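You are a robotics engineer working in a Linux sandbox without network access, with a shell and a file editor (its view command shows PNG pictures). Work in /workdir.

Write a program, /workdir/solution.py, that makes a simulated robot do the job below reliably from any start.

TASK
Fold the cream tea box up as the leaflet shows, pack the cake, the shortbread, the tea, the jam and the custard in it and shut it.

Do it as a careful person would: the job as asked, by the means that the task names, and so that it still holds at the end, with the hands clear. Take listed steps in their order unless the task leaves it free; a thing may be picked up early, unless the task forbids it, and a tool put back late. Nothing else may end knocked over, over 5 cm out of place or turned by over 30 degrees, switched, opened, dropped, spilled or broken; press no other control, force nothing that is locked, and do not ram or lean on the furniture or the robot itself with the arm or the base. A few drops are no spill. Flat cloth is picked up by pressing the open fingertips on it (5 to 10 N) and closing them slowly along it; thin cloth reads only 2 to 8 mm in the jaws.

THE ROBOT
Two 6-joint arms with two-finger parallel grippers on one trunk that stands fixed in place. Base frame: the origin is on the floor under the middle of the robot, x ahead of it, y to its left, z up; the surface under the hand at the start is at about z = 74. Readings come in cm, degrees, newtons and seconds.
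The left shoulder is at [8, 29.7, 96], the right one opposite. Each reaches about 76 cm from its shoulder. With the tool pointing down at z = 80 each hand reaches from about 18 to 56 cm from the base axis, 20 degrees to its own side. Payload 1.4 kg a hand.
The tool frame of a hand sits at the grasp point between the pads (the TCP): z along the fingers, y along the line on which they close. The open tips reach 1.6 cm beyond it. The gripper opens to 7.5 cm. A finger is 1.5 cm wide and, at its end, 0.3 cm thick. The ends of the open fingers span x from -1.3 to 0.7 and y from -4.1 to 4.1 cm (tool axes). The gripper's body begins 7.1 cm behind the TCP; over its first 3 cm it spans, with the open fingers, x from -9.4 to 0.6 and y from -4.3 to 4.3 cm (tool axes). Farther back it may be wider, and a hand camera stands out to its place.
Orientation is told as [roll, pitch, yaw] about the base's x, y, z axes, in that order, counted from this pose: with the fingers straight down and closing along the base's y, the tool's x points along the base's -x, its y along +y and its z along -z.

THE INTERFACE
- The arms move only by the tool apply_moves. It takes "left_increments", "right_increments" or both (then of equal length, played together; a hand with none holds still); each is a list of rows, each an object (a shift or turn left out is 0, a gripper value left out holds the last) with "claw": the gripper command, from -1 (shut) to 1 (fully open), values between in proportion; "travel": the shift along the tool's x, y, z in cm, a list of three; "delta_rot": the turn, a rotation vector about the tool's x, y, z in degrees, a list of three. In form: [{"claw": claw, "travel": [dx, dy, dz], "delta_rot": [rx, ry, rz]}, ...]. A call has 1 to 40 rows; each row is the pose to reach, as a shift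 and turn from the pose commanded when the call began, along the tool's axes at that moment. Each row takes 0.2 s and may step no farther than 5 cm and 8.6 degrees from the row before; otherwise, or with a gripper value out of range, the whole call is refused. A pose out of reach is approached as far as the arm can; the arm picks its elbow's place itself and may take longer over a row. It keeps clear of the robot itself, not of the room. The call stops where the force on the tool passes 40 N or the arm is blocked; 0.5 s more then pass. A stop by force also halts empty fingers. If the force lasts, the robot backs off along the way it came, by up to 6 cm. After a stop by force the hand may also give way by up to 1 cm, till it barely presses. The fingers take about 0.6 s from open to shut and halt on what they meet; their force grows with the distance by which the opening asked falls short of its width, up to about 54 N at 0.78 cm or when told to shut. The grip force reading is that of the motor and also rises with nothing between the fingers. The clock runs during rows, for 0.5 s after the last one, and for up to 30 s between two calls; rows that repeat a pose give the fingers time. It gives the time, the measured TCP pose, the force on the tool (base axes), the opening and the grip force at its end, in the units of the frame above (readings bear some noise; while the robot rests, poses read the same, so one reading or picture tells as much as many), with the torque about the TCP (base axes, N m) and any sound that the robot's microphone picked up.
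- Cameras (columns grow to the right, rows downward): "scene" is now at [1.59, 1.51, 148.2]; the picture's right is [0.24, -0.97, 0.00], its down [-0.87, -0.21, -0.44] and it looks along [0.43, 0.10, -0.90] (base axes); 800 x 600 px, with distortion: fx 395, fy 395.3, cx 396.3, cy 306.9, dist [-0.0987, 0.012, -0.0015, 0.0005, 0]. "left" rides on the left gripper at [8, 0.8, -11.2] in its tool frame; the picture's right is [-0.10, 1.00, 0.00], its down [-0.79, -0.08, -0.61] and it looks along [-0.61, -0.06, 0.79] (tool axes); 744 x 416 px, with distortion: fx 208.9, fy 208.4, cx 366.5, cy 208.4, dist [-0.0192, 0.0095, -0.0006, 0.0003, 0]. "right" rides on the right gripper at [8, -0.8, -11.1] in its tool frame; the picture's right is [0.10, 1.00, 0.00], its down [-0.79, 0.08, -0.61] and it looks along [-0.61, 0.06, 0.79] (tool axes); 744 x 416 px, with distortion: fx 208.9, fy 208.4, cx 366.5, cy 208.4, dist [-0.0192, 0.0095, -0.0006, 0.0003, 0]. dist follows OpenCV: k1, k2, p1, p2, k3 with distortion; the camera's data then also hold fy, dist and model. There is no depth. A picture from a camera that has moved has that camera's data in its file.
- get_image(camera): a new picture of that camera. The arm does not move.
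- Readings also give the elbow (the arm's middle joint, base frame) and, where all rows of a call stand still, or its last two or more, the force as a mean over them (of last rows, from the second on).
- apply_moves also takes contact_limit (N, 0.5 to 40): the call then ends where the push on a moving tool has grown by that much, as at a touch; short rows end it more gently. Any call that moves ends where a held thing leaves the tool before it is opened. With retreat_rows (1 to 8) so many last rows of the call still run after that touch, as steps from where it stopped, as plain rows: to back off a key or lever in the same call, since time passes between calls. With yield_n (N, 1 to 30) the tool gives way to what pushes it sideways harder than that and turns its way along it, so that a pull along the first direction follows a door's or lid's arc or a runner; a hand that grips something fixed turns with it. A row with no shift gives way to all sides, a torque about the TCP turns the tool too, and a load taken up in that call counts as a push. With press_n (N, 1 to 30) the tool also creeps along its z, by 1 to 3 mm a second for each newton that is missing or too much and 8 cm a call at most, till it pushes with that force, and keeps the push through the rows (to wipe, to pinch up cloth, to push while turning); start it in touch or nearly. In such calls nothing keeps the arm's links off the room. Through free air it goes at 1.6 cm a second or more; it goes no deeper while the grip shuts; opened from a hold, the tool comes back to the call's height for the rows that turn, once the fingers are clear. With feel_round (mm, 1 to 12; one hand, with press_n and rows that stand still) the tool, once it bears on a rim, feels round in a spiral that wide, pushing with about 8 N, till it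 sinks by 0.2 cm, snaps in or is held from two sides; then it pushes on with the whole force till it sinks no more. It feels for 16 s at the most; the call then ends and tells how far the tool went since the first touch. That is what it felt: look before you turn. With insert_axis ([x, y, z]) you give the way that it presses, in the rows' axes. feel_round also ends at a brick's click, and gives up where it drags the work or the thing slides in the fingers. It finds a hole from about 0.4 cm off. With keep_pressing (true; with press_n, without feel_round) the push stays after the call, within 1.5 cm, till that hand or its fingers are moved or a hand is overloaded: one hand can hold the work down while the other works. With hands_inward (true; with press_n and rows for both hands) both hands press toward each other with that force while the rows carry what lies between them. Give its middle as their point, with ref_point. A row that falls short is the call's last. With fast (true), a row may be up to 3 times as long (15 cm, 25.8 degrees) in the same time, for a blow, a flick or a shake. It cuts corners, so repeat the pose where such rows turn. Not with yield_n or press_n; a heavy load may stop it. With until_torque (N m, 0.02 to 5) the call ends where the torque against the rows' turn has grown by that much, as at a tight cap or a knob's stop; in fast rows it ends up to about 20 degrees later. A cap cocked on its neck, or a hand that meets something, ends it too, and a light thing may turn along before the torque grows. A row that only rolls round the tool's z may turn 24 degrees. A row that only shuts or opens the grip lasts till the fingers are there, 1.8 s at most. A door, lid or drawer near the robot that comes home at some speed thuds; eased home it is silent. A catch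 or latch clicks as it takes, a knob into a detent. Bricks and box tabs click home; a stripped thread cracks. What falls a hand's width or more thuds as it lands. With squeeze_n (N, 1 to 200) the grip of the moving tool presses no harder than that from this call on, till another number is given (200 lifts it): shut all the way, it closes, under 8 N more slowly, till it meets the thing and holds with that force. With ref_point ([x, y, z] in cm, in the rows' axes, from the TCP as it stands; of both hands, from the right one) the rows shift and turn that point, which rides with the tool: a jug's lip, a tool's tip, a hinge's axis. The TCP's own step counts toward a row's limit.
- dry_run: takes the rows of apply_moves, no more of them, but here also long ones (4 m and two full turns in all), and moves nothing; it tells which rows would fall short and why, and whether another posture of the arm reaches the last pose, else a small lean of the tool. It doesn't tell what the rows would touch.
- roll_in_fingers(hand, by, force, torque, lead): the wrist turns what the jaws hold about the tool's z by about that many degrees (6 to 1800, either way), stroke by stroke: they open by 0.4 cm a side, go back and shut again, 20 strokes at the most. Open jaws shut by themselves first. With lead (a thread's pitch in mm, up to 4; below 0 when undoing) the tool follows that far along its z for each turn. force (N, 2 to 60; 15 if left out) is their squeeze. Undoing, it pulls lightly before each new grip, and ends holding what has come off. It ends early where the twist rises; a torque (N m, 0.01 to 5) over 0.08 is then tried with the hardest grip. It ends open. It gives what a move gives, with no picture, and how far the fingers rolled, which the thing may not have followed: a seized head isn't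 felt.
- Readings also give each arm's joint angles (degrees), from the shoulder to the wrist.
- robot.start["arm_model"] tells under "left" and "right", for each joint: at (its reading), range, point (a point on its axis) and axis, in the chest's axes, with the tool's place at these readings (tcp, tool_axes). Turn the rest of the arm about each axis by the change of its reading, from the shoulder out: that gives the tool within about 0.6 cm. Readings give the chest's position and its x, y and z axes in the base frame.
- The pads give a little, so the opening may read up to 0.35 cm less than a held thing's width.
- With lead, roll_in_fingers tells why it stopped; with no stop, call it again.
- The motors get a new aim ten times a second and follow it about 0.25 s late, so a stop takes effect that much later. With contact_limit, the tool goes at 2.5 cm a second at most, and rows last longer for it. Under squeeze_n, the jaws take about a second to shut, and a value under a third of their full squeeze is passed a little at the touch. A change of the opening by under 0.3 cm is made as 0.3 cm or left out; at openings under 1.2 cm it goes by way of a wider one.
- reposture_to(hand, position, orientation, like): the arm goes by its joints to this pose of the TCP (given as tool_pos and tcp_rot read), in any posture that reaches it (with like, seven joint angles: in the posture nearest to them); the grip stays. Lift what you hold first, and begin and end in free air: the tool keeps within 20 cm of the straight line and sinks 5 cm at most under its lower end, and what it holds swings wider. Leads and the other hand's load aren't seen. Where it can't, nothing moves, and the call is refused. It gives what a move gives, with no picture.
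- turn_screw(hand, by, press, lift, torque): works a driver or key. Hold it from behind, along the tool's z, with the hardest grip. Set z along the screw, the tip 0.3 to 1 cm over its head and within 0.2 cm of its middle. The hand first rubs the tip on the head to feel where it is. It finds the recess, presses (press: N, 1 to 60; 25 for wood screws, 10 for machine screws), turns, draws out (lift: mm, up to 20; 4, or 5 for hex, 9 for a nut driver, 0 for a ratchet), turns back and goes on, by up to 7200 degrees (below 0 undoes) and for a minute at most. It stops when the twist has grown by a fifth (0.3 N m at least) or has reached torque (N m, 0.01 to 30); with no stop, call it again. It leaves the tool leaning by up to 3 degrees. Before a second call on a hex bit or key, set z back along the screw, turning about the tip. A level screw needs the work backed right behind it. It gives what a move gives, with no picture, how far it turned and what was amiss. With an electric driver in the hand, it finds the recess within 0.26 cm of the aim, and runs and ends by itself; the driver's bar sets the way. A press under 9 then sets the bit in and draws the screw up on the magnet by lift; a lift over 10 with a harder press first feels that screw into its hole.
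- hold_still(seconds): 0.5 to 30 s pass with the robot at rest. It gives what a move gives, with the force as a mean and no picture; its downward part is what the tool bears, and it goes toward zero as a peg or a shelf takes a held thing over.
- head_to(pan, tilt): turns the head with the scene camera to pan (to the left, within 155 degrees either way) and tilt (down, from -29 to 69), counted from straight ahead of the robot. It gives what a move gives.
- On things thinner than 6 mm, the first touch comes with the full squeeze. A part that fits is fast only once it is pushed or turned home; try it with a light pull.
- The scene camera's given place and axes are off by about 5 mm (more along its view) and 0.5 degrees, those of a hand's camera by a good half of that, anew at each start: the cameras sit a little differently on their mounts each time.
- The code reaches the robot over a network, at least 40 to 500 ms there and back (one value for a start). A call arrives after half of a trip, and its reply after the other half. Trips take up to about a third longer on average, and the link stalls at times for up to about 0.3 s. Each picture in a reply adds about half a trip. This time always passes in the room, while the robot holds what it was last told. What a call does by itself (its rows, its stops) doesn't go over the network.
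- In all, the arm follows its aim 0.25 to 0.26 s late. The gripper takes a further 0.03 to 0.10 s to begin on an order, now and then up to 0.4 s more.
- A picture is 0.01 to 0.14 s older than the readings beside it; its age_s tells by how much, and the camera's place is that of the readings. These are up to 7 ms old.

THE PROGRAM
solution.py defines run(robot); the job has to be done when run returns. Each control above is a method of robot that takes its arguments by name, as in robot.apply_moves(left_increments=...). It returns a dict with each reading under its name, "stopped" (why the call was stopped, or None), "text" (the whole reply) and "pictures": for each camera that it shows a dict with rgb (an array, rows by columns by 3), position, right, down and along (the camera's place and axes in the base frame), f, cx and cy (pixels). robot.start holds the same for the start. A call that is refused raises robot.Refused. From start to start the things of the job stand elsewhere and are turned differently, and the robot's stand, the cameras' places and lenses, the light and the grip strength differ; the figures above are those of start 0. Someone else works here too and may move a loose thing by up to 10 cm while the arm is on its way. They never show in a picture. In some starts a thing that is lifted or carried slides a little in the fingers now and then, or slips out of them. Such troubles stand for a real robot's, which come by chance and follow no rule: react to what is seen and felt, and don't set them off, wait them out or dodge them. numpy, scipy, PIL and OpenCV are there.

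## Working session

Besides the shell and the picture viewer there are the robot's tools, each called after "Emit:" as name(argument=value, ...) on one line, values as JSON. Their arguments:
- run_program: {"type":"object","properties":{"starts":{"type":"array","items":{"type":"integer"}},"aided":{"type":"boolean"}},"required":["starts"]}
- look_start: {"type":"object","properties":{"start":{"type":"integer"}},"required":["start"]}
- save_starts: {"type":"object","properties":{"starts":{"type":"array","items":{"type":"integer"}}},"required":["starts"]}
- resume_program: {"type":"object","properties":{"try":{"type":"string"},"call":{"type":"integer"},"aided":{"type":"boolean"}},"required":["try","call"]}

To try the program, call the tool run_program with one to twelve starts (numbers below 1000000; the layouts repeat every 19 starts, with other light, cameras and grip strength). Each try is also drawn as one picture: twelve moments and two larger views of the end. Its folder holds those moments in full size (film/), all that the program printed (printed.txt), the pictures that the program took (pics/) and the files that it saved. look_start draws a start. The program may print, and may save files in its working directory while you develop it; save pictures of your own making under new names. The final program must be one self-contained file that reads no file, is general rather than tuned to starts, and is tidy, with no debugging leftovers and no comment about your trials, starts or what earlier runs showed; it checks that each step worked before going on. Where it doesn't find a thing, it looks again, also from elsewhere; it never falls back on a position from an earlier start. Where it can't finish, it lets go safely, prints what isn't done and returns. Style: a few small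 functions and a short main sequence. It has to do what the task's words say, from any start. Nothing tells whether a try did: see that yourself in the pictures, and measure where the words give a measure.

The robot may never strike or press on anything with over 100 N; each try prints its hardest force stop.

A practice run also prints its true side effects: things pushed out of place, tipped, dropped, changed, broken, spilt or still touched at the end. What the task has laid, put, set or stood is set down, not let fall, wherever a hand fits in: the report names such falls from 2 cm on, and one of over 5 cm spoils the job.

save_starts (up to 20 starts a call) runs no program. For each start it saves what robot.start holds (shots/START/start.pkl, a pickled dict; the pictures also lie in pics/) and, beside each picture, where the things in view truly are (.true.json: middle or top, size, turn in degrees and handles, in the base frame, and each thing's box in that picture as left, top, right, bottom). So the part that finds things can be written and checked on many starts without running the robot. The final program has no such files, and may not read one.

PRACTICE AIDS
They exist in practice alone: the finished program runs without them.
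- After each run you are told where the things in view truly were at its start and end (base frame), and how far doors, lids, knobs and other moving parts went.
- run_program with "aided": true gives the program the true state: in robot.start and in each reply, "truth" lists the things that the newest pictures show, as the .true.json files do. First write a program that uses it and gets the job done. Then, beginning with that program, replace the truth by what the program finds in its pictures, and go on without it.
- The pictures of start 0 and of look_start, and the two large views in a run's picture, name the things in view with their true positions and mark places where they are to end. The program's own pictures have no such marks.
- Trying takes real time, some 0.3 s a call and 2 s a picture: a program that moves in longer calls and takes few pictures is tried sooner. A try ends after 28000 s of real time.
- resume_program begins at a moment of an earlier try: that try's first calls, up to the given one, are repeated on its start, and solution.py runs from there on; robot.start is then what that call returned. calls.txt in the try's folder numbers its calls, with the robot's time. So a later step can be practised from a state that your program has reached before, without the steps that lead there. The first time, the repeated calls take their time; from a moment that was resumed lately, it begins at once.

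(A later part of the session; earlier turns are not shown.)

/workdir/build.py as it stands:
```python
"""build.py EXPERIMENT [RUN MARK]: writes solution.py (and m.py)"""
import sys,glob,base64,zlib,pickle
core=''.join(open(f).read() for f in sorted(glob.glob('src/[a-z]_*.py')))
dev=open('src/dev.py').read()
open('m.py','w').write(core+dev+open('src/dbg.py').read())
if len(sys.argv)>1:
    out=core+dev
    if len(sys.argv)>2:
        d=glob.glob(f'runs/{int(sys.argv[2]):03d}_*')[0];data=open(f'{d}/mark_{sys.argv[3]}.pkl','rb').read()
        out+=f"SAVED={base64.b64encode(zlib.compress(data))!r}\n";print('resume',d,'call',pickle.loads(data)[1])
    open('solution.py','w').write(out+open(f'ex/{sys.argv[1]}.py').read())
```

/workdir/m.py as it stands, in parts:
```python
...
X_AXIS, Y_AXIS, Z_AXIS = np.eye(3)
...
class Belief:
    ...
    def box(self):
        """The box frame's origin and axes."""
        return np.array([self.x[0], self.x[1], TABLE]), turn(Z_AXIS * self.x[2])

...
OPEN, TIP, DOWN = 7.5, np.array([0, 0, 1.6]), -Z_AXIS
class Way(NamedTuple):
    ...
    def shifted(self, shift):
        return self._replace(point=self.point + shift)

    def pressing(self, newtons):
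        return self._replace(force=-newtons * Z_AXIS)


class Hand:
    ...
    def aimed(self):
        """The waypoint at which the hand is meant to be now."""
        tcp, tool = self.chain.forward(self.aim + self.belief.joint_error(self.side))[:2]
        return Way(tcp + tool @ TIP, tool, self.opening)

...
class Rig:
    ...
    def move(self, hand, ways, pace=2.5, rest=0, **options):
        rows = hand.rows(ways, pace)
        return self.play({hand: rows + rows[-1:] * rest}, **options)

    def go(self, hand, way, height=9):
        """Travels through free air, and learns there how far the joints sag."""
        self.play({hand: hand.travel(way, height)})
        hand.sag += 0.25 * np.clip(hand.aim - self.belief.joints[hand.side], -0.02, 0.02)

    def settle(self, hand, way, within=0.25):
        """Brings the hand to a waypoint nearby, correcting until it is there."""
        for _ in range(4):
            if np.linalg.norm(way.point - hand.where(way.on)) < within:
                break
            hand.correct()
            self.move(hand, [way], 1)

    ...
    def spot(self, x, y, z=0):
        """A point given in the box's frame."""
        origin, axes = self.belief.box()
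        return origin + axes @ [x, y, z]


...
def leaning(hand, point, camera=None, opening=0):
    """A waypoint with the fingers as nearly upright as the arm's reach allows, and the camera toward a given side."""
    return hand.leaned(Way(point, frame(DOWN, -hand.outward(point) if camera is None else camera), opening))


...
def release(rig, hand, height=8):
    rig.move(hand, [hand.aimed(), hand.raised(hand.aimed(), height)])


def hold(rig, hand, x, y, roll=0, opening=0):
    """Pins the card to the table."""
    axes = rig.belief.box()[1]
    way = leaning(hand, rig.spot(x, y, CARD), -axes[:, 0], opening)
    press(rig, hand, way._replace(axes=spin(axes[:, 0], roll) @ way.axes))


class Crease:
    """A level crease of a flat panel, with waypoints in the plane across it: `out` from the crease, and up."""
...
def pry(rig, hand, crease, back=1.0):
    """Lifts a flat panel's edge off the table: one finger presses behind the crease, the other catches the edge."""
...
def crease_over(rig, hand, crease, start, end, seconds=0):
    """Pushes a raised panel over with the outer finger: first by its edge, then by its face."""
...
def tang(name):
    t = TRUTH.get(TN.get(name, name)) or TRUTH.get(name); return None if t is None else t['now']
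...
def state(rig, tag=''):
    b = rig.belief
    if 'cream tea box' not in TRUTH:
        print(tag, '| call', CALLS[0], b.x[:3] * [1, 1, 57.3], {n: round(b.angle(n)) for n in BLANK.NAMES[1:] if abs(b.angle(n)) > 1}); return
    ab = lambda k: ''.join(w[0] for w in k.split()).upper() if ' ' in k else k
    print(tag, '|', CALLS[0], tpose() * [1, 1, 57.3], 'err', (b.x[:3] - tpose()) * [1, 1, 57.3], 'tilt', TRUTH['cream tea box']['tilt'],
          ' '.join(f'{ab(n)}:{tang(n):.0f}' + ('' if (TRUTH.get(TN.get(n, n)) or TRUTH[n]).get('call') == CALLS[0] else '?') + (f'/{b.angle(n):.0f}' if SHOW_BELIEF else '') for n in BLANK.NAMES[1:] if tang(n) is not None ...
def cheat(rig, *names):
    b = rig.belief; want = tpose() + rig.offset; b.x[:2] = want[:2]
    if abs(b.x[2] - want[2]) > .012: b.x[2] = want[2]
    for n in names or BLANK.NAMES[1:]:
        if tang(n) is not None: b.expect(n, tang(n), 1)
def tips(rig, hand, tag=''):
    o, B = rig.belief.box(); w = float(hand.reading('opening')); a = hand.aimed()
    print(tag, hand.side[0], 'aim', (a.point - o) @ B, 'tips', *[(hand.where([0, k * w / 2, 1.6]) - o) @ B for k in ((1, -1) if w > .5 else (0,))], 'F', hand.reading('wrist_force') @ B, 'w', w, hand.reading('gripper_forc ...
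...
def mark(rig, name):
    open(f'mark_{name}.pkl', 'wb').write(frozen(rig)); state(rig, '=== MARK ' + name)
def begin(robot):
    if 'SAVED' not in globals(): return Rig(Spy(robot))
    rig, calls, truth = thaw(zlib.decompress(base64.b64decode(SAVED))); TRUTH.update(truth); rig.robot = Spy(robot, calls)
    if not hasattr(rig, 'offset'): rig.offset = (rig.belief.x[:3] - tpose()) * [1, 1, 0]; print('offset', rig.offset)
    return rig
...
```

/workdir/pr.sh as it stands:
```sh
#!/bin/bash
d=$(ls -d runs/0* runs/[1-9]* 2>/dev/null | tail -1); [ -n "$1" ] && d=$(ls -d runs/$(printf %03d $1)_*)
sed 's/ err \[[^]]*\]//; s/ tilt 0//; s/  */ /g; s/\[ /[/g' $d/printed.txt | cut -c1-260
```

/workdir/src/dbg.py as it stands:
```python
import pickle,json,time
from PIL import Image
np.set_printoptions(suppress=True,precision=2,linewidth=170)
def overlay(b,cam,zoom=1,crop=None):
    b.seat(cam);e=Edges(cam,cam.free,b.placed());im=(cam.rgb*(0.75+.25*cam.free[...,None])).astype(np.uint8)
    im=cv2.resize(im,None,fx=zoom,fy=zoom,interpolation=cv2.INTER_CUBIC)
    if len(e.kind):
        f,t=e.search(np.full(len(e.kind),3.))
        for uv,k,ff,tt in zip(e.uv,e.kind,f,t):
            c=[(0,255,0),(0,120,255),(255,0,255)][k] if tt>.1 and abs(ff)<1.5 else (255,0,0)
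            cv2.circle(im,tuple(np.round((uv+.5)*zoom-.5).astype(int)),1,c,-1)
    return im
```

```bash
cd /workdir && cat > ex/e9.py <<'EOF'
def T(rig): return f"{tang('front'):.1f} {tang('top'):.1f} {tang('inner'):.1f}"
def run(robot):
    rig = begin(robot); L, R = rig.left, rig.right
    cheat(rig)
    L.aim = rig.belief.joints['left']
    here = L.aimed()
    rig.move(L, [here._replace(opening=3.0), here._replace(opening=3.0).shifted(8 * Z_AXIS)], 1.5, squeeze_n=200); tips(rig, L, 'up ' + T(rig))
    cheat(rig)
    crease = Crease(rig, 'front', (-1, 0), -X_AXIS)
    way = crease.way((-0.35, 5.5), 0, 0)
    rig.move(L, [way.shifted(1.5 * Z_AXIS)], 1.5, 3)
    rig.settle(L, way.shifted(1.2 * Z_AXIS)); tips(rig, L, 'above ' + T(rig))
    for push in (3, 8, 14, 20, 26):
        rig.move(L, [way.pressing(push)], 1, 4); tips(rig, L, f'push {push} ' + T(rig))
    rig.move(L, [way, way.shifted(2 * Z_AXIS)], 1, 4); tips(rig, L, 'off ' + T(rig))
    mark(rig, 'pressed')
EOF
python3 build.py e9 43 pinch
```

```text
resume runs/043_start9 call 208
```

Emit:
resume_program(try="043_start9", call=208, aided=true)

```text
start 9: the program ran to its end; ended at 528 s after 10 calls; force stops 1, the hardest at 40 N; side effects: teabox back is still touched; picture: runs/044_start9/film.png
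truly, at the start (base frame, cm): cream tea box middle [39.3, -10.7, 74.1], turned 177.0 degrees; cake middle [24.3, 31.7, 75.2], turned 40.0 degrees; cream tea box inside top [39.3, -10.8, 74.3], turned 177.0 degrees; shortbread middle [30.7, 14.3, 75.0], turned -126.0 degrees; tea middle [47.9, 35.7, 74.9], turned -82.0 degrees; jam middle [53.3, 17.2, 75.0], turned -121.0 degrees; custard middle [43.6, 19.3, 75.2], turned 138.0 degrees; cream tea box right front ear middle [27.6, 0.7, 74.1], turned to -0.0 degrees (shut 90.0, open 0.0); cream tea box right side middle [27.0, -10.0, 74.1], turned to 0.0 degrees (shut 90.0, open 0.0); cream tea box front wall middle [39.9, 0.1, 74.1], turned to -0.0 degrees (shut 90.0, open 0.0); cream tea box wall top middle [40.1, 3.1, 74.1], turned to -0.0 degrees (shut 90.0, open 0.0); cream tea box right back ear middle [26.4, -20.7, 74.1], turned to 0.0 degrees (shut 90.0, open 0.0); cream tea box inner wall middle [40.2, 6.1, 74.1], turned to -0.0 degrees (shut 90.0, open 0.0); cream tea box back wall middle [38.7, -21.5, 74.1], turned to -0.0 degrees (shut 90.0, open 0.0); cream tea box left front ear middle [52.2, -0.6, 74.1], turned to -0.0 degrees (shut 90.0, open 0.0); cream tea box left side middle [51.6, -11.4, 74.1], turned to 0.0 degrees (shut 90.0, open 0.0)
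truly, at the end (base frame, cm): cream tea box middle [37.8, -8.6, 74.2], turned 177.0 degrees; cake middle [24.3, 31.7, 75.2], turned 40.0 degrees; cream tea box inside top [37.8, -8.7, 74.3], turned 177.0 degrees; shortbread middle [30.7, 14.3, 75.0], turned -126.0 degrees; tea middle [47.9, 35.7, 74.9], turned -82.0 degrees; jam middle [53.3, 17.2, 75.0], turned -121.0 degrees; custard middle [43.6, 19.3, 75.2], turned 138.0 degrees; cream tea box back wall middle [37.2, -19.4, 74.2], turned to -0.0 degrees (shut 90.0, open 0.0); cream tea box wall top middle [38.2, -0.7, 79.5], turned to 79.8 degrees (shut 90.0, open 0.0); cream tea box right back ear middle [30.6, -15.7, 76.9], turned to 94.5 degrees (shut 90.0, open 0.0); cream tea box inner wall middle [38.2, -1.1, 77.0], turned to 99.3 degrees (shut 90.0, open 0.0); cream tea box front wall middle [38.3, -0.4, 76.8], turned to 89.6 degrees (shut 90.0, open 0.0); cream tea box right front ear middle [31.5, -0.3, 76.9], turned to 89.6 degrees (shut 90.0, open 0.0); cream tea box left back ear middle [44.1, -16.6, 76.9], turned to 93.6 degrees (shut 90.0, open 0.0); cream tea box lid middle [36.6, -29.6, 74.1], turned to 0.0 degrees (shut 90.0, open 0.0); cream tea box right side middle [28.1, -8.0, 76.8], turned to 88.7 degrees (shut 90.0, open 0.0)
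truly, parts that move: cream tea box right front ear turns from 90 (shut) to 0 (open) degrees: -0 at the start, -0 to 90 on the way, 89.6 at the end; cream tea box right side turns from 90 (shut) to 0 (open) degrees: 0 at the start, 0 to 89.3 on the way, 88.7 at the end; cream tea box front wall turns from 90 (shut) to 0 (open) degrees: -0 at the start, -0 to 90.4 on the way, 89.6 at the end; cream tea box wall top turns from 90 (shut) to 0 (open) degrees: -0 at the start, -0 to 79.8 on the way, 79.8 at the end; cream tea box right back ear turns from 90 (shut) to 0 (open) degrees: 0 at the start, 0 to 94.6 on the way, 94.5 at the end; cream tea box inner wall turns from 90 (shut) to 0 (open) degrees: -0 at the start, -0 to 108.8 on the way, 99.3 at the end; cream tea box back wall turns from 90 (shut) to 0 (open) degrees: -0 at the start, -0 to 0.1 on the way, -0 at the end; cream tea box left front ear turns from 90 (shut) to 0 (open) degrees: -0 at the start, -0 to 90 on the way, 89.6 at the end
up 89.6 76.1 102.9 l aim [-1.6  8.2  8. ] tips [-1.9 10.   7.9] [-1.8  7.   7.8] F [ 1.1  0.5 -2.1] w 3.01 0.1  | 209 [37.8 -8.6 -3. ] err [0.6 0.7 0. ] tilt 0 front:90 top:76 inner:103 LS:88? LFE:90 LBE:94 RS:89? RFE:90 RBE:94
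above 89.6 76.1 102.9 l aim [-1.   7.8  6.9] tips [-0.8  7.7  6.9] F [-2.1  2.   0.9] w 0.0 38.5  | 212 [37.8 -8.6 -3. ] err [0.6 0.8 0. ] tilt 0 front:90 top:76 inner:103 LS:88? LFE:90 LBE:94 RS:89? RFE:90 RBE:94
push 3 89.6 76.4 102.6 l aim [-1.   7.8  5.7] tips [-1.3  8.1  5.1] F [ 2.7 -1.7  6.7] w 0.0 38.3  | 213 [37.8 -8.6 -3. ] err [0.6 0.8 0. ] tilt 0 front:90 top:76 inner:103 LS:88? LFE:90 LBE:94 RS:89? RFE:90 RBE:94
push 8 89.6 76.8 102.3 l aim [-1.   7.8  5.7] tips [-1.3  8.1  5.1] F [ 3.8 -4.7 10.4] w 0.0 38.6  | 214 [37.8 -8.6 -3. ] err [0.6 0.8 0. ] tilt 0 front:90 top:77 inner:102 LS:88? LFE:90 LBE:94 RS:89? RFE:90 RBE:94
push 14 89.6 77.5 101.6 l aim [-1.   7.8  5.7] tips [-1.3  8.2  5. ] F [ 3.2 -2.9 17.2] w 0.0 38.7  | 215 [37.8 -8.6 -3. ] err [0.6 0.8 0. ] tilt 0 front:90 top:78 inner:102 LS:88? LFE:90 LBE:94 RS:89? RFE:90 RBE:94
push 20 89.6 78.3 100.8 l aim [-1.   7.8  5.7] tips [-1.4  8.2  4.9] F [-0.2  0.3 20.8] w 0.0 39.3  | 216 [37.8 -8.6 -3. ] err [0.6 0.8 0. ] tilt 0 front:90 top:78 inner:101 LS:88? LFE:90 LBE:94 RS:89? RFE:90 RBE:94
push 26 89.6 79.5 99.6 l aim [-1.   7.8  5.7] tips [-1.5  8.3  4.7] F [-0.3  0.2 25.7] w 0.0 39.4  | 217 [37.8 -8.6 -3. ] err [0.6 0.8 0. ] tilt 0 front:90 top:80 inner:100 LS:88? LFE:90 LBE:94 RS:89? RFE:90 RBE:94
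off 89.6 79.8 99.3 l aim [-1.   7.8  7.6] tips [-1.  8.  7.] F [ 3.  -2.6 -1.3] w 0.0 39.0  | 218 [37.8 -8.6 -3. ] err [0.6 0.8 0. ] tilt 0 front:90 top:80 inner:99 LS:88? LFE:90 LBE:94 RS:89? RFE:90 RBE:94
=== MARK pressed | 218 [37.8 -8.6 -3. ] err [0.6 0.8 0. ] tilt 0 front:90 top:80 inner:99 LS:88? LFE:90 LBE:94 RS:89? RFE:90 RBE:94
```

```bash
cd /workdir && cat > ex/e9.py <<'EOF'
def T(rig): return f"{tang('front'):.1f} {tang('top'):.1f} {tang('inner'):.1f}"
def run(robot):
    rig = begin(robot); L, R = rig.left, rig.right
    cheat(rig)
    rig.go(L, leaning(L, rig.spot(0, 22, 12), -X_AXIS), 10)
    R.aim = rig.belief.joints['right']
    release(rig, R, 9)
    way = leaning(R, rig.spot(0, 7.6, 5.6), -rig.belief.box()[1][:, 1], 1.5)
    rig.go(R, way.shifted(1.2 * Z_AXIS), 9)
    rig.settle(R, way.shifted(1.2 * Z_AXIS)); tips(rig, R, 'above ' + T(rig))
    for push in (3, 8, 14, 20, 26, 32):
        rig.move(R, [way.pressing(push)], 1, 4); tips(rig, R, f'push {push} ' + T(rig))
    rig.move(R, [way, way.shifted(2 * Z_AXIS)], 1, 4); tips(rig, R, 'off ' + T(rig))
    mark(rig, 'pressed')
EOF
python3 build.py e9 44 pressed
```

```text
resume runs/044_start9 call 218
```

Emit:
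resume_program(try="044_start9", call=218, aided=true)

```text
start 9: the program ran to its end; ended at 544 s after 14 calls; force stops 0; side effects: none; picture: runs/045_start9/film.png
truly, at the start (base frame, cm): cream tea box middle [39.3, -10.7, 74.1], turned 177.0 degrees; cake middle [24.3, 31.7, 75.2], turned 40.0 degrees; cream tea box inside top [39.3, -10.8, 74.3], turned 177.0 degrees; shortbread middle [30.7, 14.3, 75.0], turned -126.0 degrees; tea middle [47.9, 35.7, 74.9], turned -82.0 degrees; jam middle [53.3, 17.2, 75.0], turned -121.0 degrees; custard middle [43.6, 19.3, 75.2], turned 138.0 degrees; cream tea box right front ear middle [27.6, 0.7, 74.1], turned to -0.0 degrees (shut 90.0, open 0.0); cream tea box right side middle [27.0, -10.0, 74.1], turned to 0.0 degrees (shut 90.0, open 0.0); cream tea box front wall middle [39.9, 0.1, 74.1], turned to -0.0 degrees (shut 90.0, open 0.0); cream tea box wall top middle [40.1, 3.1, 74.1], turned to -0.0 degrees (shut 90.0, open 0.0); cream tea box right back ear middle [26.4, -20.7, 74.1], turned to 0.0 degrees (shut 90.0, open 0.0); cream tea box inner wall middle [40.2, 6.1, 74.1], turned to -0.0 degrees (shut 90.0, open 0.0); cream tea box back wall middle [38.7, -21.5, 74.1], turned to -0.0 degrees (shut 90.0, open 0.0); cream tea box left front ear middle [52.2, -0.6, 74.1], turned to -0.0 degrees (shut 90.0, open 0.0); cream tea box left side middle [51.6, -11.4, 74.1], turned to 0.0 degrees (shut 90.0, open 0.0)
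truly, at the end (base frame, cm): cream tea box middle [37.8, -8.6, 74.2], turned 177.0 degrees; cake middle [24.3, 31.7, 75.2], turned 40.0 degrees; cream tea box inside top [37.8, -8.7, 74.3], turned 177.0 degrees; shortbread middle [30.7, 14.3, 75.0], turned -126.0 degrees; tea middle [47.9, 35.7, 74.9], turned -82.0 degrees; jam middle [53.3, 17.2, 75.0], turned -121.0 degrees; custard middle [43.6, 19.3, 75.2], turned 138.0 degrees; cream tea box wall top middle [38.2, -0.7, 79.5], turned to 79.8 degrees (shut 90.0, open 0.0); cream tea box inner wall middle [38.2, -1.1, 77.0], turned to 99.3 degrees (shut 90.0, open 0.0); cream tea box front wall middle [38.3, -0.4, 76.8], turned to 89.6 degrees (shut 90.0, open 0.0); cream tea box right front ear middle [31.5, -0.3, 76.9], turned to 89.6 degrees (shut 90.0, open 0.0); cream tea box left side middle [47.5, -9.1, 76.8], turned to 88.7 degrees (shut 90.0, open 0.0); cream tea box right side middle [28.1, -8.0, 76.8], turned to 88.7 degrees (shut 90.0, open 0.0); cream tea box left back ear middle [44.1, -16.6, 76.9], turned to 93.6 degrees (shut 90.0, open 0.0); cream tea box right back ear middle [30.6, -15.7, 76.9], turned to 94.5 degrees (shut 90.0, open 0.0); cream tea box back wall middle [37.2, -19.4, 74.2], turned to 0.0 degrees (shut 90.0, open 0.0)
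truly, parts that move: cream tea box right front ear turns from 90 (shut) to 0 (open) degrees: -0 at the start, -0 to 89.6 on the way, 89.6 at the end; cream tea box right side turns from 90 (shut) to 0 (open) degrees: 0 at the start, 0 to 88.7 on the way, 88.7 at the end; cream tea box front wall turns from 90 (shut) to 0 (open) degrees: -0 at the start, -0 to 89.7 on the way, 89.6 at the end; cream tea box wall top turns from 90 (shut) to 0 (open) degrees: -0 at the start, -0 to 79.8 on the way, 79.8 at the end; cream tea box right back ear turns from 90 (shut) to 0 (open) degrees: 0 at the start, 0 to 94.5 on the way, 94.5 at the end; cream tea box inner wall turns from 90 (shut) to 0 (open) degrees: -0 at the start, -0 to 104.1 on the way, 99.3 at the end; cream tea box back wall turns from 90 (shut) to 0 (open) degrees: -0 at the start, -0 to -0 on the way, 0 at the end; cream tea box left front ear turns from 90 (shut) to 0 (open) degrees: -0 at the start, -0 to -0 on the way, -0 at the end
7.8 -8.6 -3. ] err [0.6 0.8 0. ] tilt 0 front:90 top:80 inner:99 LS:89 LFE:90? LBE:94 RS:89 RFE:90 RBE:94
   !! 227 ['right hand out of reach, approached as far as the arm can: row 1 (row 1: the arm would meet the other arm; short by 2.1 cm and 3.0 degrees)']
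push 8 89.6 79.8 99.3 r aim [0.6 6.1 9.1] tips [-0.2  6.2  9.1] [1.3 6.  9.1] F [-5.4 -5.5 -0.6] w 1.52 0.1  | 227 [37.8 -8.6 -3. ] err [0.6 0.8 0. ] tilt 0 front:90 top:80 inner:99 LS:89 LFE:90? LBE:94 RS:89 RFE:90 RBE:94
   !! 228 ['right hand out of reach, approached as far as the arm can: row 1 (row 1: the arm would meet the other arm; short by 2.3 cm and 3.0 degrees)']
push 14 89.6 79.8 99.3 r aim [0.6 6.1 9.1] tips [-0.2  6.2  9.1] [1.3 6.  9.1] F [-4.8 -5.9 -0.1] w 1.52 0.0  | 228 [37.8 -8.6 -3. ] err [0.6 0.8 0. ] tilt 0 front:90 top:80 inner:99 LS:89 LFE:90? LBE:94 RS:89 RFE:90 RBE:94
   !! 229 ['right hand out of reach, approached as far as the arm can: row 1 (row 1: the arm would meet the other arm; short by 1.9 cm and 2.0 degrees)']
push 20 89.6 79.8 99.3 r aim [0.5 6.  8.4] tips [-0.3  6.1  8.4] [1.2 5.9 8.4] F [-3.2 -3.5  0.2] w 1.52 0.0  | 229 [37.8 -8.6 -3. ] err [0.6 0.8 0. ] tilt 0 front:90 top:80 inner:99 LS:89 LFE:90? LBE:94 RS:89 RFE:90 RBE:94
   !! 230 ['right hand out of reach, approached as far as the arm can: row 1 (row 1: the arm would meet the other arm; short by 3.0 cm and 3.0 degrees)']
push 26 89.6 79.8 99.3 r aim [0.5 6.  8.4] tips [-0.3  6.1  8.4] [1.2 5.9 8.4] F [-2.6 -3.8  0.8] w 1.52 0.0  | 230 [37.8 -8.6 -3. ] err [0.6 0.8 0. ] tilt 0 front:90 top:80 inner:99 LS:89 LFE:90? LBE:94 RS:89 RFE:90 RBE:94
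   !! 231 ['right hand out of reach, approached as far as the arm can: row 1 (row 1: the arm would meet the other arm; short by 3.5 cm and 4.0 degrees)']
push 32 89.6 79.8 99.3 r aim [0.5 6.  8.4] tips [-0.3  6.1  8.4] [1.2 5.9 8.4] F [-3.7 -3.6  1.2] w 1.52 0.1  | 231 [37.8 -8.6 -3. ] err [0.6 0.8 0. ] tilt 0 front:90 top:80 inner:99 LS:89 LFE:90? LBE:94 RS:89 RFE:90 RBE:94
   !! 232 ['right hand out of reach, approached as far as the arm can: row 1 (row 1: the arm would meet the other arm; short by 1.5 cm and 3.0 degrees)']
off 89.6 79.8 99.3 r aim [0.5 6.  8.4] tips [-0.3  6.1  8.4] [1.2 5.9 8.4] F [-2.7 -3.4  0.1] w 1.52 0.1  | 232 [37.8 -8.6 -3. ] err [0.6 0.8 0. ] tilt 0 front:90 top:80 inner:99 LS:89 LFE:90? LBE:94 RS:89 RFE:90 RBE:94
=== MARK pressed | 232 [37.8 -8.6 -3. ] err [0.6 0.8 0. ] tilt 0 front:90 top:80 inner:99 LS:89 LFE:90? LBE:94 RS:89 RFE:90 RBE:94
```

```bash
cd /workdir && sed -i 's/rig.spot(0, 22, 12)/rig.spot(0, 36, 14)/' ex/e9.py && python3 build.py e9 44 pressed
```

```text
resume runs/044_start9 call 218
```

Emit:
resume_program(try="044_start9", call=218, aided=true)

```text
start 9: the program ran to its end; ended at 550 s after 12 calls; force stops 0; side effects: none; picture: runs/046_start9/film.png
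truly, at the start (base frame, cm): cream tea box middle [39.3, -10.7, 74.1], turned 177.0 degrees; cake middle [24.3, 31.7, 75.2], turned 40.0 degrees; cream tea box inside top [39.3, -10.8, 74.3], turned 177.0 degrees; shortbread middle [30.7, 14.3, 75.0], turned -126.0 degrees; tea middle [47.9, 35.7, 74.9], turned -82.0 degrees; jam middle [53.3, 17.2, 75.0], turned -121.0 degrees; custard middle [43.6, 19.3, 75.2], turned 138.0 degrees; cream tea box right front ear middle [27.6, 0.7, 74.1], turned to -0.0 degrees (shut 90.0, open 0.0); cream tea box right side middle [27.0, -10.0, 74.1], turned to 0.0 degrees (shut 90.0, open 0.0); cream tea box front wall middle [39.9, 0.1, 74.1], turned to -0.0 degrees (shut 90.0, open 0.0); cream tea box wall top middle [40.1, 3.1, 74.1], turned to -0.0 degrees (shut 90.0, open 0.0); cream tea box right back ear middle [26.4, -20.7, 74.1], turned to 0.0 degrees (shut 90.0, open 0.0); cream tea box inner wall middle [40.2, 6.1, 74.1], turned to -0.0 degrees (shut 90.0, open 0.0); cream tea box back wall middle [38.7, -21.5, 74.1], turned to -0.0 degrees (shut 90.0, open 0.0); cream tea box left front ear middle [52.2, -0.6, 74.1], turned to -0.0 degrees (shut 90.0, open 0.0); cream tea box left side middle [51.6, -11.4, 74.1], turned to 0.0 degrees (shut 90.0, open 0.0)
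truly, at the end (base frame, cm): cream tea box middle [37.8, -8.6, 74.2], turned 177.0 degrees; cake middle [24.3, 31.7, 75.2], turned 40.0 degrees; cream tea box inside top [37.8, -8.8, 74.3], turned 177.0 degrees; shortbread middle [30.7, 14.3, 75.0], turned -126.0 degrees; tea middle [47.9, 35.7, 74.9], turned -82.0 degrees; jam middle [53.3, 17.2, 75.0], turned -121.0 degrees; custard middle [43.6, 19.3, 75.2], turned 138.0 degrees; cream tea box wall top middle [38.2, -0.8, 79.5], turned to 90.2 degrees (shut 90.0, open 0.0); cream tea box inner wall middle [38.2, -1.1, 76.8], turned to 89.0 degrees (shut 90.0, open 0.0); cream tea box front wall middle [38.3, -0.4, 76.8], turned to 89.5 degrees (shut 90.0, open 0.0); cream tea box right front ear middle [31.5, -0.4, 76.8], turned to 89.6 degrees (shut 90.0, open 0.0); cream tea box left side middle [47.5, -9.2, 76.8], turned to 89.3 degrees (shut 90.0, open 0.0); cream tea box right side middle [28.1, -8.0, 76.8], turned to 89.3 degrees (shut 90.0, open 0.0); cream tea box left back ear middle [44.1, -16.6, 76.8], turned to 93.6 degrees (shut 90.0, open 0.0); cream tea box right back ear middle [30.6, -15.8, 76.8], turned to 94.4 degrees (shut 90.0, open 0.0); cream tea box back wall middle [37.2, -19.4, 74.2], turned to 0.0 degrees (shut 90.0, open 0.0)
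truly, parts that move: cream tea box right front ear turns from 90 (shut) to 0 (open) degrees: -0 at the start, -0 to 90.6 on the way, 89.6 at the end; cream tea box right side turns from 90 (shut) to 0 (open) degrees: 0 at the start, 0 to 89.3 on the way, 89.3 at the end; cream tea box front wall turns from 90 (shut) to 0 (open) degrees: -0 at the start, -0 to 90.5 on the way, 89.5 at the end; cream tea box wall top turns from 90 (shut) to 0 (open) degrees: -0 at the start, -0 to 90.2 on the way, 90.2 at the end; cream tea box right back ear turns from 90 (shut) to 0 (open) degrees: 0 at the start, 0 to 94.5 on the way, 94.4 at the end; cream tea box inner wall turns from 90 (shut) to 0 (open) degrees: -0 at the start, -0 to 99.3 on the way, 89 at the end; cream tea box back wall turns from 90 (shut) to 0 (open) degrees: -0 at the start, -0 to -0 on the way, 0 at the end; cream tea box left front ear turns from 90 (shut) to 0 (open) degrees: -0 at the start, -0 to -0 on the way, -0 at the end
above 89.6 79.8 99.3 r aim [0.  7.6 6.8] tips [-0.6  7.5  6.9] [0.9 7.5 6.9] F [-5.6 -5.9 -0.9] w 1.52 0.0  | 223 [37.8 -8.6 -3. ] err [0.6 0.8 0. ] tilt 0 front:90 top:80 inner:99 LS:89 LFE:90? LBE:94 RS:89 RFE:90 RBE:94
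   !! 224 ['heard: click, click']
push 3 89.7 81.1 98.0 r aim [-0.   7.6  5.6] tips [-0.7  7.3  5.5] [0.8 7.3 5.5] F [-0.4 -0.   6.3] w 1.52 0.1  | 224 [37.8 -8.6 -3. ] err [0.6 0.8 0. ] tilt 0 front:90 top:81 inner:98 LS:89 LFE:90? LBE:94 RS:89 RFE:90 RBE:94
push 8 89.7 81.1 98.0 r aim [-0.   7.6  5.6] tips [-0.8  7.4  5.5] [0.7 7.4 5.5] F [-2.4 -0.9 10.3] w 1.52 0.1  | 225 [37.8 -8.6 -3. ] err [0.6 0.8 0. ] tilt 0 front:90 top:81 inner:98 LS:89 LFE:90? LBE:94 RS:89 RFE:90 RBE:94
push 14 89.8 81.3 97.8 r aim [-0.   7.6  5.6] tips [-0.9  7.3  5.4] [0.6 7.3 5.4] F [-1.1  0.1 17.2] w 1.52 0.0  | 226 [37.8 -8.6 -3. ] err [0.6 0.8 0. ] tilt 0 front:90 top:81 inner:98 LS:89 LFE:90? LBE:94 RS:89 RFE:90 RBE:94
push 20 90.5 86.4 92.9 r aim [-0.   7.6  5.6] tips [-0.9  7.2  5.3] [0.6 7.2 5.3] F [-0.5  0.6 21. ] w 1.52 0.0  | 227 [37.8 -8.6 -3. ] err [0.6 0.8 0. ] tilt 0 front:90 top:86 inner:93 LS:89 LFE:90? LBE:94 RS:89 RFE:91 RBE:94
push 26 90.5 89.5 89.8 r aim [-0.   7.6  5.6] tips [-1.   7.   5.1] [0.5 7.  5.1] F [-1.6 -1.2 27.6] w 1.52 0.0  | 228 [37.8 -8.6 -3. ] err [0.6 0.8 0. ] tilt 0 front:90 top:90 inner:90 LS:89 LFE:90? LBE:94 RS:89 RFE:90 RBE:94
push 32 90.5 90.1 89.1 r aim [-0.   7.6  5.6] tips [-1.2  6.9  4.6] [0.4 6.9 4.6] F [ 1.8  2.5 31.1] w 1.52 0.0  | 229 [37.8 -8.6 -3. ] err [0.6 0.8 0. ] tilt 0 front:90 top:90 inner:89 LS:89 LFE:90? LBE:94 RS:89 RFE:90 RBE:94
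off 89.5 90.2 89.0 r aim [-0.   7.6  7.6] tips [-0.6  7.3  7.3] [0.9 7.3 7.3] F [-0.7 -0.9 -1.8] w 1.52 0.1  | 230 [37.8 -8.6 -3. ] err [0.6 0.8 0. ] tilt 0 front:90 top:90 inner:89 LS:89 LFE:90? LBE:94 RS:89 RFE:90 RBE:94
=== MARK pressed | 230 [37.8 -8.6 -3. ] err [0.6 0.8 0. ] tilt 0 front:90 top:90 inner:89 LS:89 LFE:90? LBE:94 RS:89 RFE:90 RBE:94
```

```bash
cd /workdir && cat > ex/e11.py <<'EOF'
def run(robot):
    rig = begin(robot); L, R = rig.left, rig.right
    cheat(rig)
    rig.go(R, leaning(R, rig.spot(4, -24, 8), -Y_AXIS, OPEN), 9)
    hold(rig, L, -2.5, -4.5, -25); tips(rig, L, 'hold'); cheat(rig)
    mark(rig, 'locked')
    pry(rig, R, Crease(rig, 'flap', (-2, 0), -X_AXIS)); cheat(rig); state(rig, 'flap')
    crease_over(rig, R, Crease(rig, 'flap', (-2, 0), -X_AXIS), np.radians(max(15, tang('flap'))), np.radians(178), 20); cheat(rig)
    mark(rig, 'flap')
    for name in ('left wing', 'right wing'):
        pry(rig, R, Crease(rig, name, (0, -22.8), -Y_AXIS)); cheat(rig); state(rig, name)
        crease_over(rig, R, Crease(rig, name, (0, -22.8), -Y_AXIS), np.radians(max(15, tang(name))), np.radians(150), 1); cheat(rig)
    mark(rig, 'wings')
EOF
python3 t6.py e11 46 pressed | tail -12; python3 build.py e11 46 pressed
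```

```text
off        clear (np.float64(7.8), 'L.body-R.r1') margin 33 j 4 
shut       clear (np.float64(2.1), 'right.r1-beam') margin 24 j 3 
rolled     clear (np.float64(0.7), 'right.r1-beam') margin 21 j 4 
shut       clear (np.float64(2.6), 'right.r1-beam') margin 24 j 3 
rolled     clear (np.float64(0.7), 'right.r1-beam') margin 21 j 4 
ready      clear (np.float64(2.6), 'right.r1-beam') margin 26 j 3 
edge       clear (np.float64(2.0), 'right.r1-beam') margin 33 j 3 
face       clear (np.float64(4.0), 'right.r1-beam') margin 37 j 3 
face       clear (np.float64(7.4), 'L.body-R.body') margin 39 j 6 
off        clear (np.float64(2.9), 'right.r1-beam') margin 36 j 3 
wings      clear (99, '') margin 0 j 1 
robot s 180.79999999999873 cpu 4.242285490036011
resume runs/046_start9 call 230
```

Emit:
resume_program(try="046_start9", call=230, aided=true)

```text
start 9: the program ran to its end; ended at 699 s after 80 calls; force stops 1, the hardest at 47 N; side effects: none; picture: runs/047_start9/film.png
truly, at the start (base frame, cm): cream tea box middle [39.3, -10.7, 74.1], turned 177.0 degrees; cake middle [24.3, 31.7, 75.2], turned 40.0 degrees; cream tea box inside top [39.3, -10.8, 74.3], turned 177.0 degrees; shortbread middle [30.7, 14.3, 75.0], turned -126.0 degrees; tea middle [47.9, 35.7, 74.9], turned -82.0 degrees; jam middle [53.3, 17.2, 75.0], turned -121.0 degrees; custard middle [43.6, 19.3, 75.2], turned 138.0 degrees; cream tea box right front ear middle [27.6, 0.7, 74.1], turned to -0.0 degrees (shut 90.0, open 0.0); cream tea box right side middle [27.0, -10.0, 74.1], turned to 0.0 degrees (shut 90.0, open 0.0); cream tea box front wall middle [39.9, 0.1, 74.1], turned to -0.0 degrees (shut 90.0, open 0.0); cream tea box wall top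 middle [40.1, 3.1, 74.1], turned to -0.0 degrees (shut 90.0, open 0.0); cream tea box right back ear middle [26.4, -20.7, 74.1], turned to 0.0 degrees (shut 90.0, open 0.0); cream tea box inner wall middle [40.2, 6.1, 74.1], turned to -0.0 degrees (shut 90.0, open 0.0); cream tea box back wall middle [38.7, -21.5, 74.1], turned to -0.0 degrees (shut 90.0, open 0.0); cream tea box left front ear middle [52.2, -0.6, 74.1], turned to -0.0 degrees (shut 90.0, open 0.0); cream tea box left side middle [51.6, -11.4, 74.1], turned to 0.0 degrees (shut 90.0, open 0.0)
truly, at the end (base frame, cm): cream tea box middle [38.2, -8.5, 74.2], turned 178.0 degrees; cream tea box inside top [38.2, -8.6, 74.3], turned 178.0 degrees; shortbread middle [30.7, 14.3, 75.0], turned -126.0 degrees; tea middle [47.9, 35.7, 74.9], turned -82.0 degrees; jam middle [53.3, 17.2, 75.0], turned -121.0 degrees; custard middle [43.6, 19.3, 75.2], turned 138.0 degrees; cream tea box right back ear middle [31.3, -15.9, 76.8], turned to 94.4 degrees (shut 90.0, open 0.0); cream tea box right side middle [28.6, -8.2, 76.8], turned to 89.3 degrees (shut 90.0, open 0.0); cream tea box back wall middle [37.9, -19.3, 74.1], turned to -0.0 degrees (shut 90.0, open 0.0); cream tea box right lid wing middle [26.4, -29.6, 74.6], turned to 12.8 degrees (shut 90.0, open 0.0); cream tea box left back ear middle [44.8, -16.3, 76.8], turned to 93.5 degrees (shut 90.0, open 0.0); cream tea box inner wall middle [38.5, -1.0, 76.8], turned to 89.1 degrees (shut 90.0, open 0.0); cream tea box right front ear middle [31.7, -0.4, 76.8], turned to 89.6 degrees (shut 90.0, open 0.0); cream tea box front wall middle [38.5, -0.3, 76.8], turned to 89.5 degrees (shut 90.0, open 0.0); cream tea box wall top middle [38.5, -0.6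, 79.5], turned to 90.1 degrees (shut 90.0, open 0.0); cream tea box left side middle [47.9, -8.7, 76.8], turned to 89.3 degrees (shut 90.0, open 0.0)
truly, parts that move: cream tea box right front ear turns from 90 (shut) to 0 (open) degrees: -0 at the start, -0 to 90.6 on the way, 89.6 at the end; cream tea box right side turns from 90 (shut) to 0 (open) degrees: 0 at the start, 0 to 89.3 on the way, 89.3 at the end; cream tea box front wall turns from 90 (shut) to 0 (open) degrees: -0 at the start, -0 to 90.5 on the way, 89.5 at the end; cream tea box wall top turns from 90 (shut) to 0 (open) degrees: -0 at the start, -0 to 90.2 on the way, 90.1 at the end; cream tea box right back ear turns from 90 (shut) to 0 (open) degrees: 0 at the start, 0 to 94.5 on the way, 94.4 at the end; cream tea box inner wall turns from 90 (shut) to 0 (open) degrees: -0 at the start, -0 to 99.3 on the way, 89.1 at the end; cream tea box back wall turns from 90 (shut) to 0 (open) degrees: -0 at the start, -0 to 5.3 on the way, -0 at the end; cream tea box left front ear turns from 90 (shut) to 0 (open) degrees: -0 at the start, -0 to -0 on the way, -0 at the end
 4.8 37.7] w 4.99 10.7  | 290 [37.5 -9.  -7. ] err [0.7 0.8 1. ] tilt 0 front:90 top:90? inner:89 flap:104? LS:89? LFE:90? LBE:94 LW:53? RS:89 RFE:90 RBE:94
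   !! 291 ['stopped in row 2 (right hand): the force on the tool passed its limit at 47 N (the readings are from after the stop); the commanded pose is now the measured one']
shut r aim [-10.7 -22.8   0.1] tips [-13.8 -22.9  -0.3] [ -8.9 -22.9  -0.1] F [ 0.2  0.3 16.3] w 4.97 12.4  | 293 [37.6 -9.  -7. ] err [0.6 0.8 1. ] tilt 0 front:90 top:90 inner:89 flap:104? LS:89? LFE:90? LBE:94 LW:53? RS:89 RFE:90? RBE:94
rolled r aim [-10.2 -22.8   1.8] tips [-12.5 -22.8   2.8] [ -8.8 -22.9   0. ] F [-1.3  0.7 15.6] w 4.65 0.1  | 294 [37.6 -9.  -7. ] err [0.6 0.8 1. ] tilt 0 front:90 top:90? inner:89 flap:104 LS:89? LFE:90? LBE:94 LW:53? RS:89 RFE:90? RBE:94 RW:12
   !! 295 ['stopped in row 10 (right hand): the arm was blocked (hand on something outside); the commanded pose is now the measured one']
right wing | 296 [37.6 -9.  -7. ] err [0.6 0.8 0. ] tilt 0 front:90 top:90 inner:89 flap:104? LS:89? LFE:90? LBE:94 LW:53? RS:89 RFE:90 RBE:94 RW:12
ready r aim [-11.  -22.8   0.3] tips [-15.4 -23.    0.3] [ -7.9 -23.    0.1] F [-0.4 -0.5  2.2] w 7.5 0.1  | 301 [37.6 -9.  -7. ] err [0.6 0.8 0. ] tilt 0 front:90 top:90 inner:89 flap:104? LS:89? LFE:90? LBE:94 LW:53? RS:89 RFE:90 RBE:94 RW:12
edge r aim [ -8.5 -22.8   3.3] tips [ -8.1 -22.    3.5] [ -3.2 -22.    3.9] F [-2.9  0.  -0.6] w 4.97 0.1  | 302 [38.2 -8.5 -2. ] err [-0.   0.3 -5. ] tilt 0 front:90? top:90? inner:89 flap:104 LS:89? LFE:90? LBE:94 LW:53? RS:89 RFE:90 RBE:94 RW:13
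face r aim [ -6.8 -22.8   3.1] tips [ -8.2 -22.7   3. ] [ -5.2 -22.7   3. ] F [-4.2  0.1  0.2] w 3.04 0.1  | 305 [38.2 -8.5 -2. ] err [-0.   0.3 -5. ] tilt 0 front:90? top:90? inner:89 flap:104 LS:89? LFE:90? LBE:94 LW:53? RS:89 RFE:90 RBE:94 RW:13
face r aim [ -5.1 -22.8   1.9] tips [ -6.9 -22.8   1.7] [ -3.8 -22.8   1.7] F [-3.3 -0.   2.1] w 3.04 0.1  | 308 [38.2 -8.5 -2. ] err [-0.   0.3 -5. ] tilt 0 front:90? top:90? inner:89 flap:104 LS:89? LFE:90? LBE:94 LW:53? RS:89 RFE:90 RBE:94 RW:13
off r aim [ -9.2 -22.8   7.1] tips [-11.2 -23.    7.2] [ -8.1 -23.    7.2] F [ 0.3 -2.3 -1.9] w 3.04 0.0  | 310 [38.2 -8.5 -2. ] err [-0.   0.3 -5. ] tilt 0 front:90 top:90 inner:89 flap:104? LS:89? LFE:90? LBE:94 LW:53? RS:89 RFE:90 RBE:94 RW:13
=== MARK wings | 310 [38.2 -8.5 -2. ] err [0.6 0.8 0. ] tilt 0 front:90 top:90 inner:89 flap:104? LS:89? LFE:90? LBE:94 LW:53? RS:89 RFE:90 RBE:94 RW:13
```

```bash
cd /workdir && ./pr.sh | sed 's/front:9[01] top:9[01] inner:[89][09] //; s/LS:.*RBE:9[0-9]?*//' | head -60
```

```text
hold l aim [-2.5 -4.5 0.3] tips [-3. -4.4 -0.4] F [1.5 2. 20.2] w 0.0 38.6 | 235 [37.8 -8.6 -3. ] 
=== MARK locked | 235 [37.8 -8.6 -3. ] 
shut r aim [-2. -30.3 0.1] tips [-2. -28.1 -0.2] [-2. -33.1 -0.4] F [1.3 -4.4 15.9] w 5.06 12.0 | 239 [37.8 -8.7 -3. ] front:90 top:90? inner:89 
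rolled r aim [-2. -29.8 1.8] tips [-2. -28. -0.] [-1.9 -31.8 2.8] F [-1.6 -2. 14.7] w 4.71 0.0 | 240 [37.8 -8.7 -3. ] front:90 top:90? inner:89 flap:13 
shut r aim [-2. -30.3 0.1] tips [-2. -29.1 -0.1] [-2. -33. -0.2] F [0.8 -5.4 15.7] w 3.91 5.8 | 246 [37.8 -8.7 -3. ] front:90 top:90? inner:89 flap:16 
rolled r aim [-2. -29.3 1.5] tips [-2. -28.9 0.1] [-2. -31.9 2.5] F [-2.3 -4.9 14. ] w 3.91 5.3 | 247 [37.8 -8.7 -3. ] front:90 top:90? inner:89 flap:55 
flap | 249 [37.8 -8.7 -3. ] flap:23 
ready r aim [-2. -30.3 0.3] tips [-2. -26.6 0.3] [-2. -34.1 0.3] F [0.5 -0.4 1.4] w 7.5 0.1 | 251 [37.8 -8.7 -3. ] front:90 top:90? inner:89 flap:23 
edge r aim [-2. -28.1 2.7] tips [-1.4 -26.3 3.1] [-1.4 -31.4 3.3] F [0.3 -4.5 -1.3] w 5.06 2.0 | 252 [37.8 -8.7 -3. ] front:90 top:90? inner:89 lid:3 flap:49 
face r aim [-2. -26.4 3.1] tips [-1.8 -25.1 3. ] [-1.8 -28. 3. ] F [3.9 -5.2 0.7] w 2.99 2.0 | 255 [37.8 -8.7 -3. ] front:90 top:90? inner:89 flap:101 
face r aim [-2. -24.2 0.5] tips [-1.7 -22.4 0.4] [-1.7 -25.4 0.4] F [1.8 -0.2 5.6] w 2.97 0.1 | 258 [37.8 -8.7 -3. ] front:90 top:90? inner:89 flap:172 
off r aim [-2. -28.8 7.1] tips [-2.4 -27.1 7.2] [-2.4 -30.1 7.2] F [0. 1. -1.8] w 2.97 0.1 | 260 [37.8 -8.7 -3. ] flap:104 
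=== MARK flap | 260 [37.8 -8.7 -3. ] flap:104 
shut r aim [10.7 -22.8 0.1] tips [8.3 -22.8 -0.2] [13.6 -22.7 -0.3] F [5.7 0.3 16. ] w 5.34 11.6 | 266 [37.8 -8.8 -3. ] front:90 top:90? inner:89 flap:104? 
rolled r aim [10.4 -22.8 1.9] tips [7.8 -22.7 -0.3] [11.9 -22.7 2.7] F [4.5 -0.7 7. ] w 5.01 0.0 | 267 [37.8 -8.8 -3. ] front:90 top:90? inner:89 flap:104 
shut r aim [10.7 -22.8 0.1] tips [8.4 -22.8 -0.2] [13.6 -22.8 -0.3] F [5.5 2.2 15.7] w 5.2 10.1 | 269 [37.8 -8.8 -3. ] front:90 top:90? inner:89 flap:104? 
rolled r aim [10.3 -22.8 1.8] tips [7.8 -22.7 -0.3] [11.8 -22.7 2.6] F [4. -1.8 8.4] w 4.92 0.1 | 270 [37.8 -8.8 -3. ] front:90 top:90? inner:89 flap:104 
left wing | 272 [37.8 -8.8 -3. ] flap:104? 
ready r aim [10.9 -22.8 0.3] tips [7.3 -22.8 0.4] [14.8 -22.9 0.4] F [-0.2 0.2 1.7] w 7.45 0.0 | 274 [37.8 -8.8 -3. ] front:90 top:90? inner:89 flap:104? 
edge r aim [8.2 -22.8 3.1] tips [6.8 -23. 3. ] [11.9 -23. 3.2] F [8.8 0.1 -1.9] w 5.08 1.4 | 275 [37.7 -8.9 -5. ] front:90 top:90? inner:89 back:5 lid:2 flap:104 
face r aim [6.8 -22.8 3.1] tips [6. -23.3 3.2] [9. -23.3 3.3] F [8.6 -2.6 -0.2] w 3.06 1.1 | 278 [37.6 -8.9 -6. ] front:90 top:90? inner:89 flap:104 
face r aim [5.1 -22.8 1.9] tips [4.6 -22.5 1.9] [7.6 -22.5 2. ] F [7.2 -0.4 0.7] w 3.04 1.8 | 281 [37.6 -8.9 -6. ] front:90 top:90? inner:89 flap:104 
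off r aim [9.2 -22.8 7.1] tips [7.2 -21.9 7.2] [10.3 -21.9 7.1] F [-0.5 1.2 -1.6] w 3.01 0.1 | 283 [37.6 -9. -6. ] flap:104? 
 !! 287 ["right hand out of reach, approached as far as the arm can: row 6 (row 6: the arm would meet the robot's body; short by 0.8 cm and 2.0 degrees)"]
 !! 288 ["right hand out of reach, approached as far as the arm can: row 2 (row 2: the arm would meet the robot's body; short by 0.8 cm and 2.0 degrees)"]
 !! 289 ["right hand out of reach, approached as far as the arm can: row 1 (row 1: the arm would meet the robot's body; short by 0.6 cm and 1.0 degrees)"]
shut r aim [-11.6 -23. -0.4] tips [-14.1 -23. -0.4] [-9.1 -23. -0.3] F [-5.4 3.4 35.7] w 4.99 11.4 | 289 [37.5 -9. -7. ] front:90 top:90? inner:89 flap:104? 
 !! 290 ["right hand out of reach, approached as far as the arm can: row 1 (row 1: the arm would meet the robot's body; short by 0.5 cm and 3.0 degrees)"]
rolled r aim [-11.6 -23. -0.3] tips [-14.1 -23. -0.3] [-9.1 -23. -0.3] F [-6.9 4.8 37.7] w 4.99 10.7 | 290 [37.5 -9. -7. ] front:90 top:90? inner:89 flap:104? 
 !! 291 ['stopped in row 2 (right hand): the force on the tool passed its limit at 47 N (the readings are from after the stop); the commanded pose is now the measured one']
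shut r aim [-10.7 -22.8 0.1] tips [-13.8 -22.9 -0.3] [-8.9 -22.9 -0.1] F [0.2 0.3 16.3] w 4.97 12.4 | 293 [37.6 -9. -7. ] flap:104? 
rolled r aim [-10.2 -22.8 1.8] tips [-12.5 -22.8 2.8] [-8.8 -22.9 0. ] F [-1.3 0.7 15.6] w 4.65 0.1 | 294 [37.6 -9. -7. ] front:90 top:90? inner:89 flap:104  RW:12
 !! 295 ['stopped in row 10 (right hand): the arm was blocked (hand on something outside); the commanded pose is now the measured one']
right wing | 296 [37.6 -9. -7. ] flap:104?  RW:12
ready r aim [-11. -22.8 0.3] tips [-15.4 -23. 0.3] [-7.9 -23. 0.1] F [-0.4 -0.5 2.2] w 7.5 0.1 | 301 [37.6 -9. -7. ] flap:104?  RW:12
edge r aim [-8.5 -22.8 3.3] tips [-8.1 -22. 3.5] [-3.2 -22. 3.9] F [-2.9 0. -0.6] w 4.97 0.1 | 302 [38.2 -8.5 -2. ] front:90? top:90? inner:89 flap:104  RW:13
face r aim [-6.8 -22.8 3.1] tips [-8.2 -22.7 3. ] [-5.2 -22.7 3. ] F [-4.2 0.1 0.2] w 3.04 0.1 | 305 [38.2 -8.5 -2. ] front:90? top:90? inner:89 flap:104  RW:13
face r aim [-5.1 -22.8 1.9] tips [-6.9 -22.8 1.7] [-3.8 -22.8 1.7] F [-3.3 -0. 2.1] w 3.04 0.1 | 308 [38.2 -8.5 -2. ] front:90? top:90? inner:89 flap:104  RW:13
off r aim [-9.2 -22.8 7.1] tips [-11.2 -23. 7.2] [-8.1 -23. 7.2] F [0.3 -2.3 -1.9] w 3.04 0.0 | 310 [38.2 -8.5 -2. ] flap:104?  RW:13
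=== MARK wings | 310 [38.2 -8.5 -2. ] flap:104?  RW:13
```

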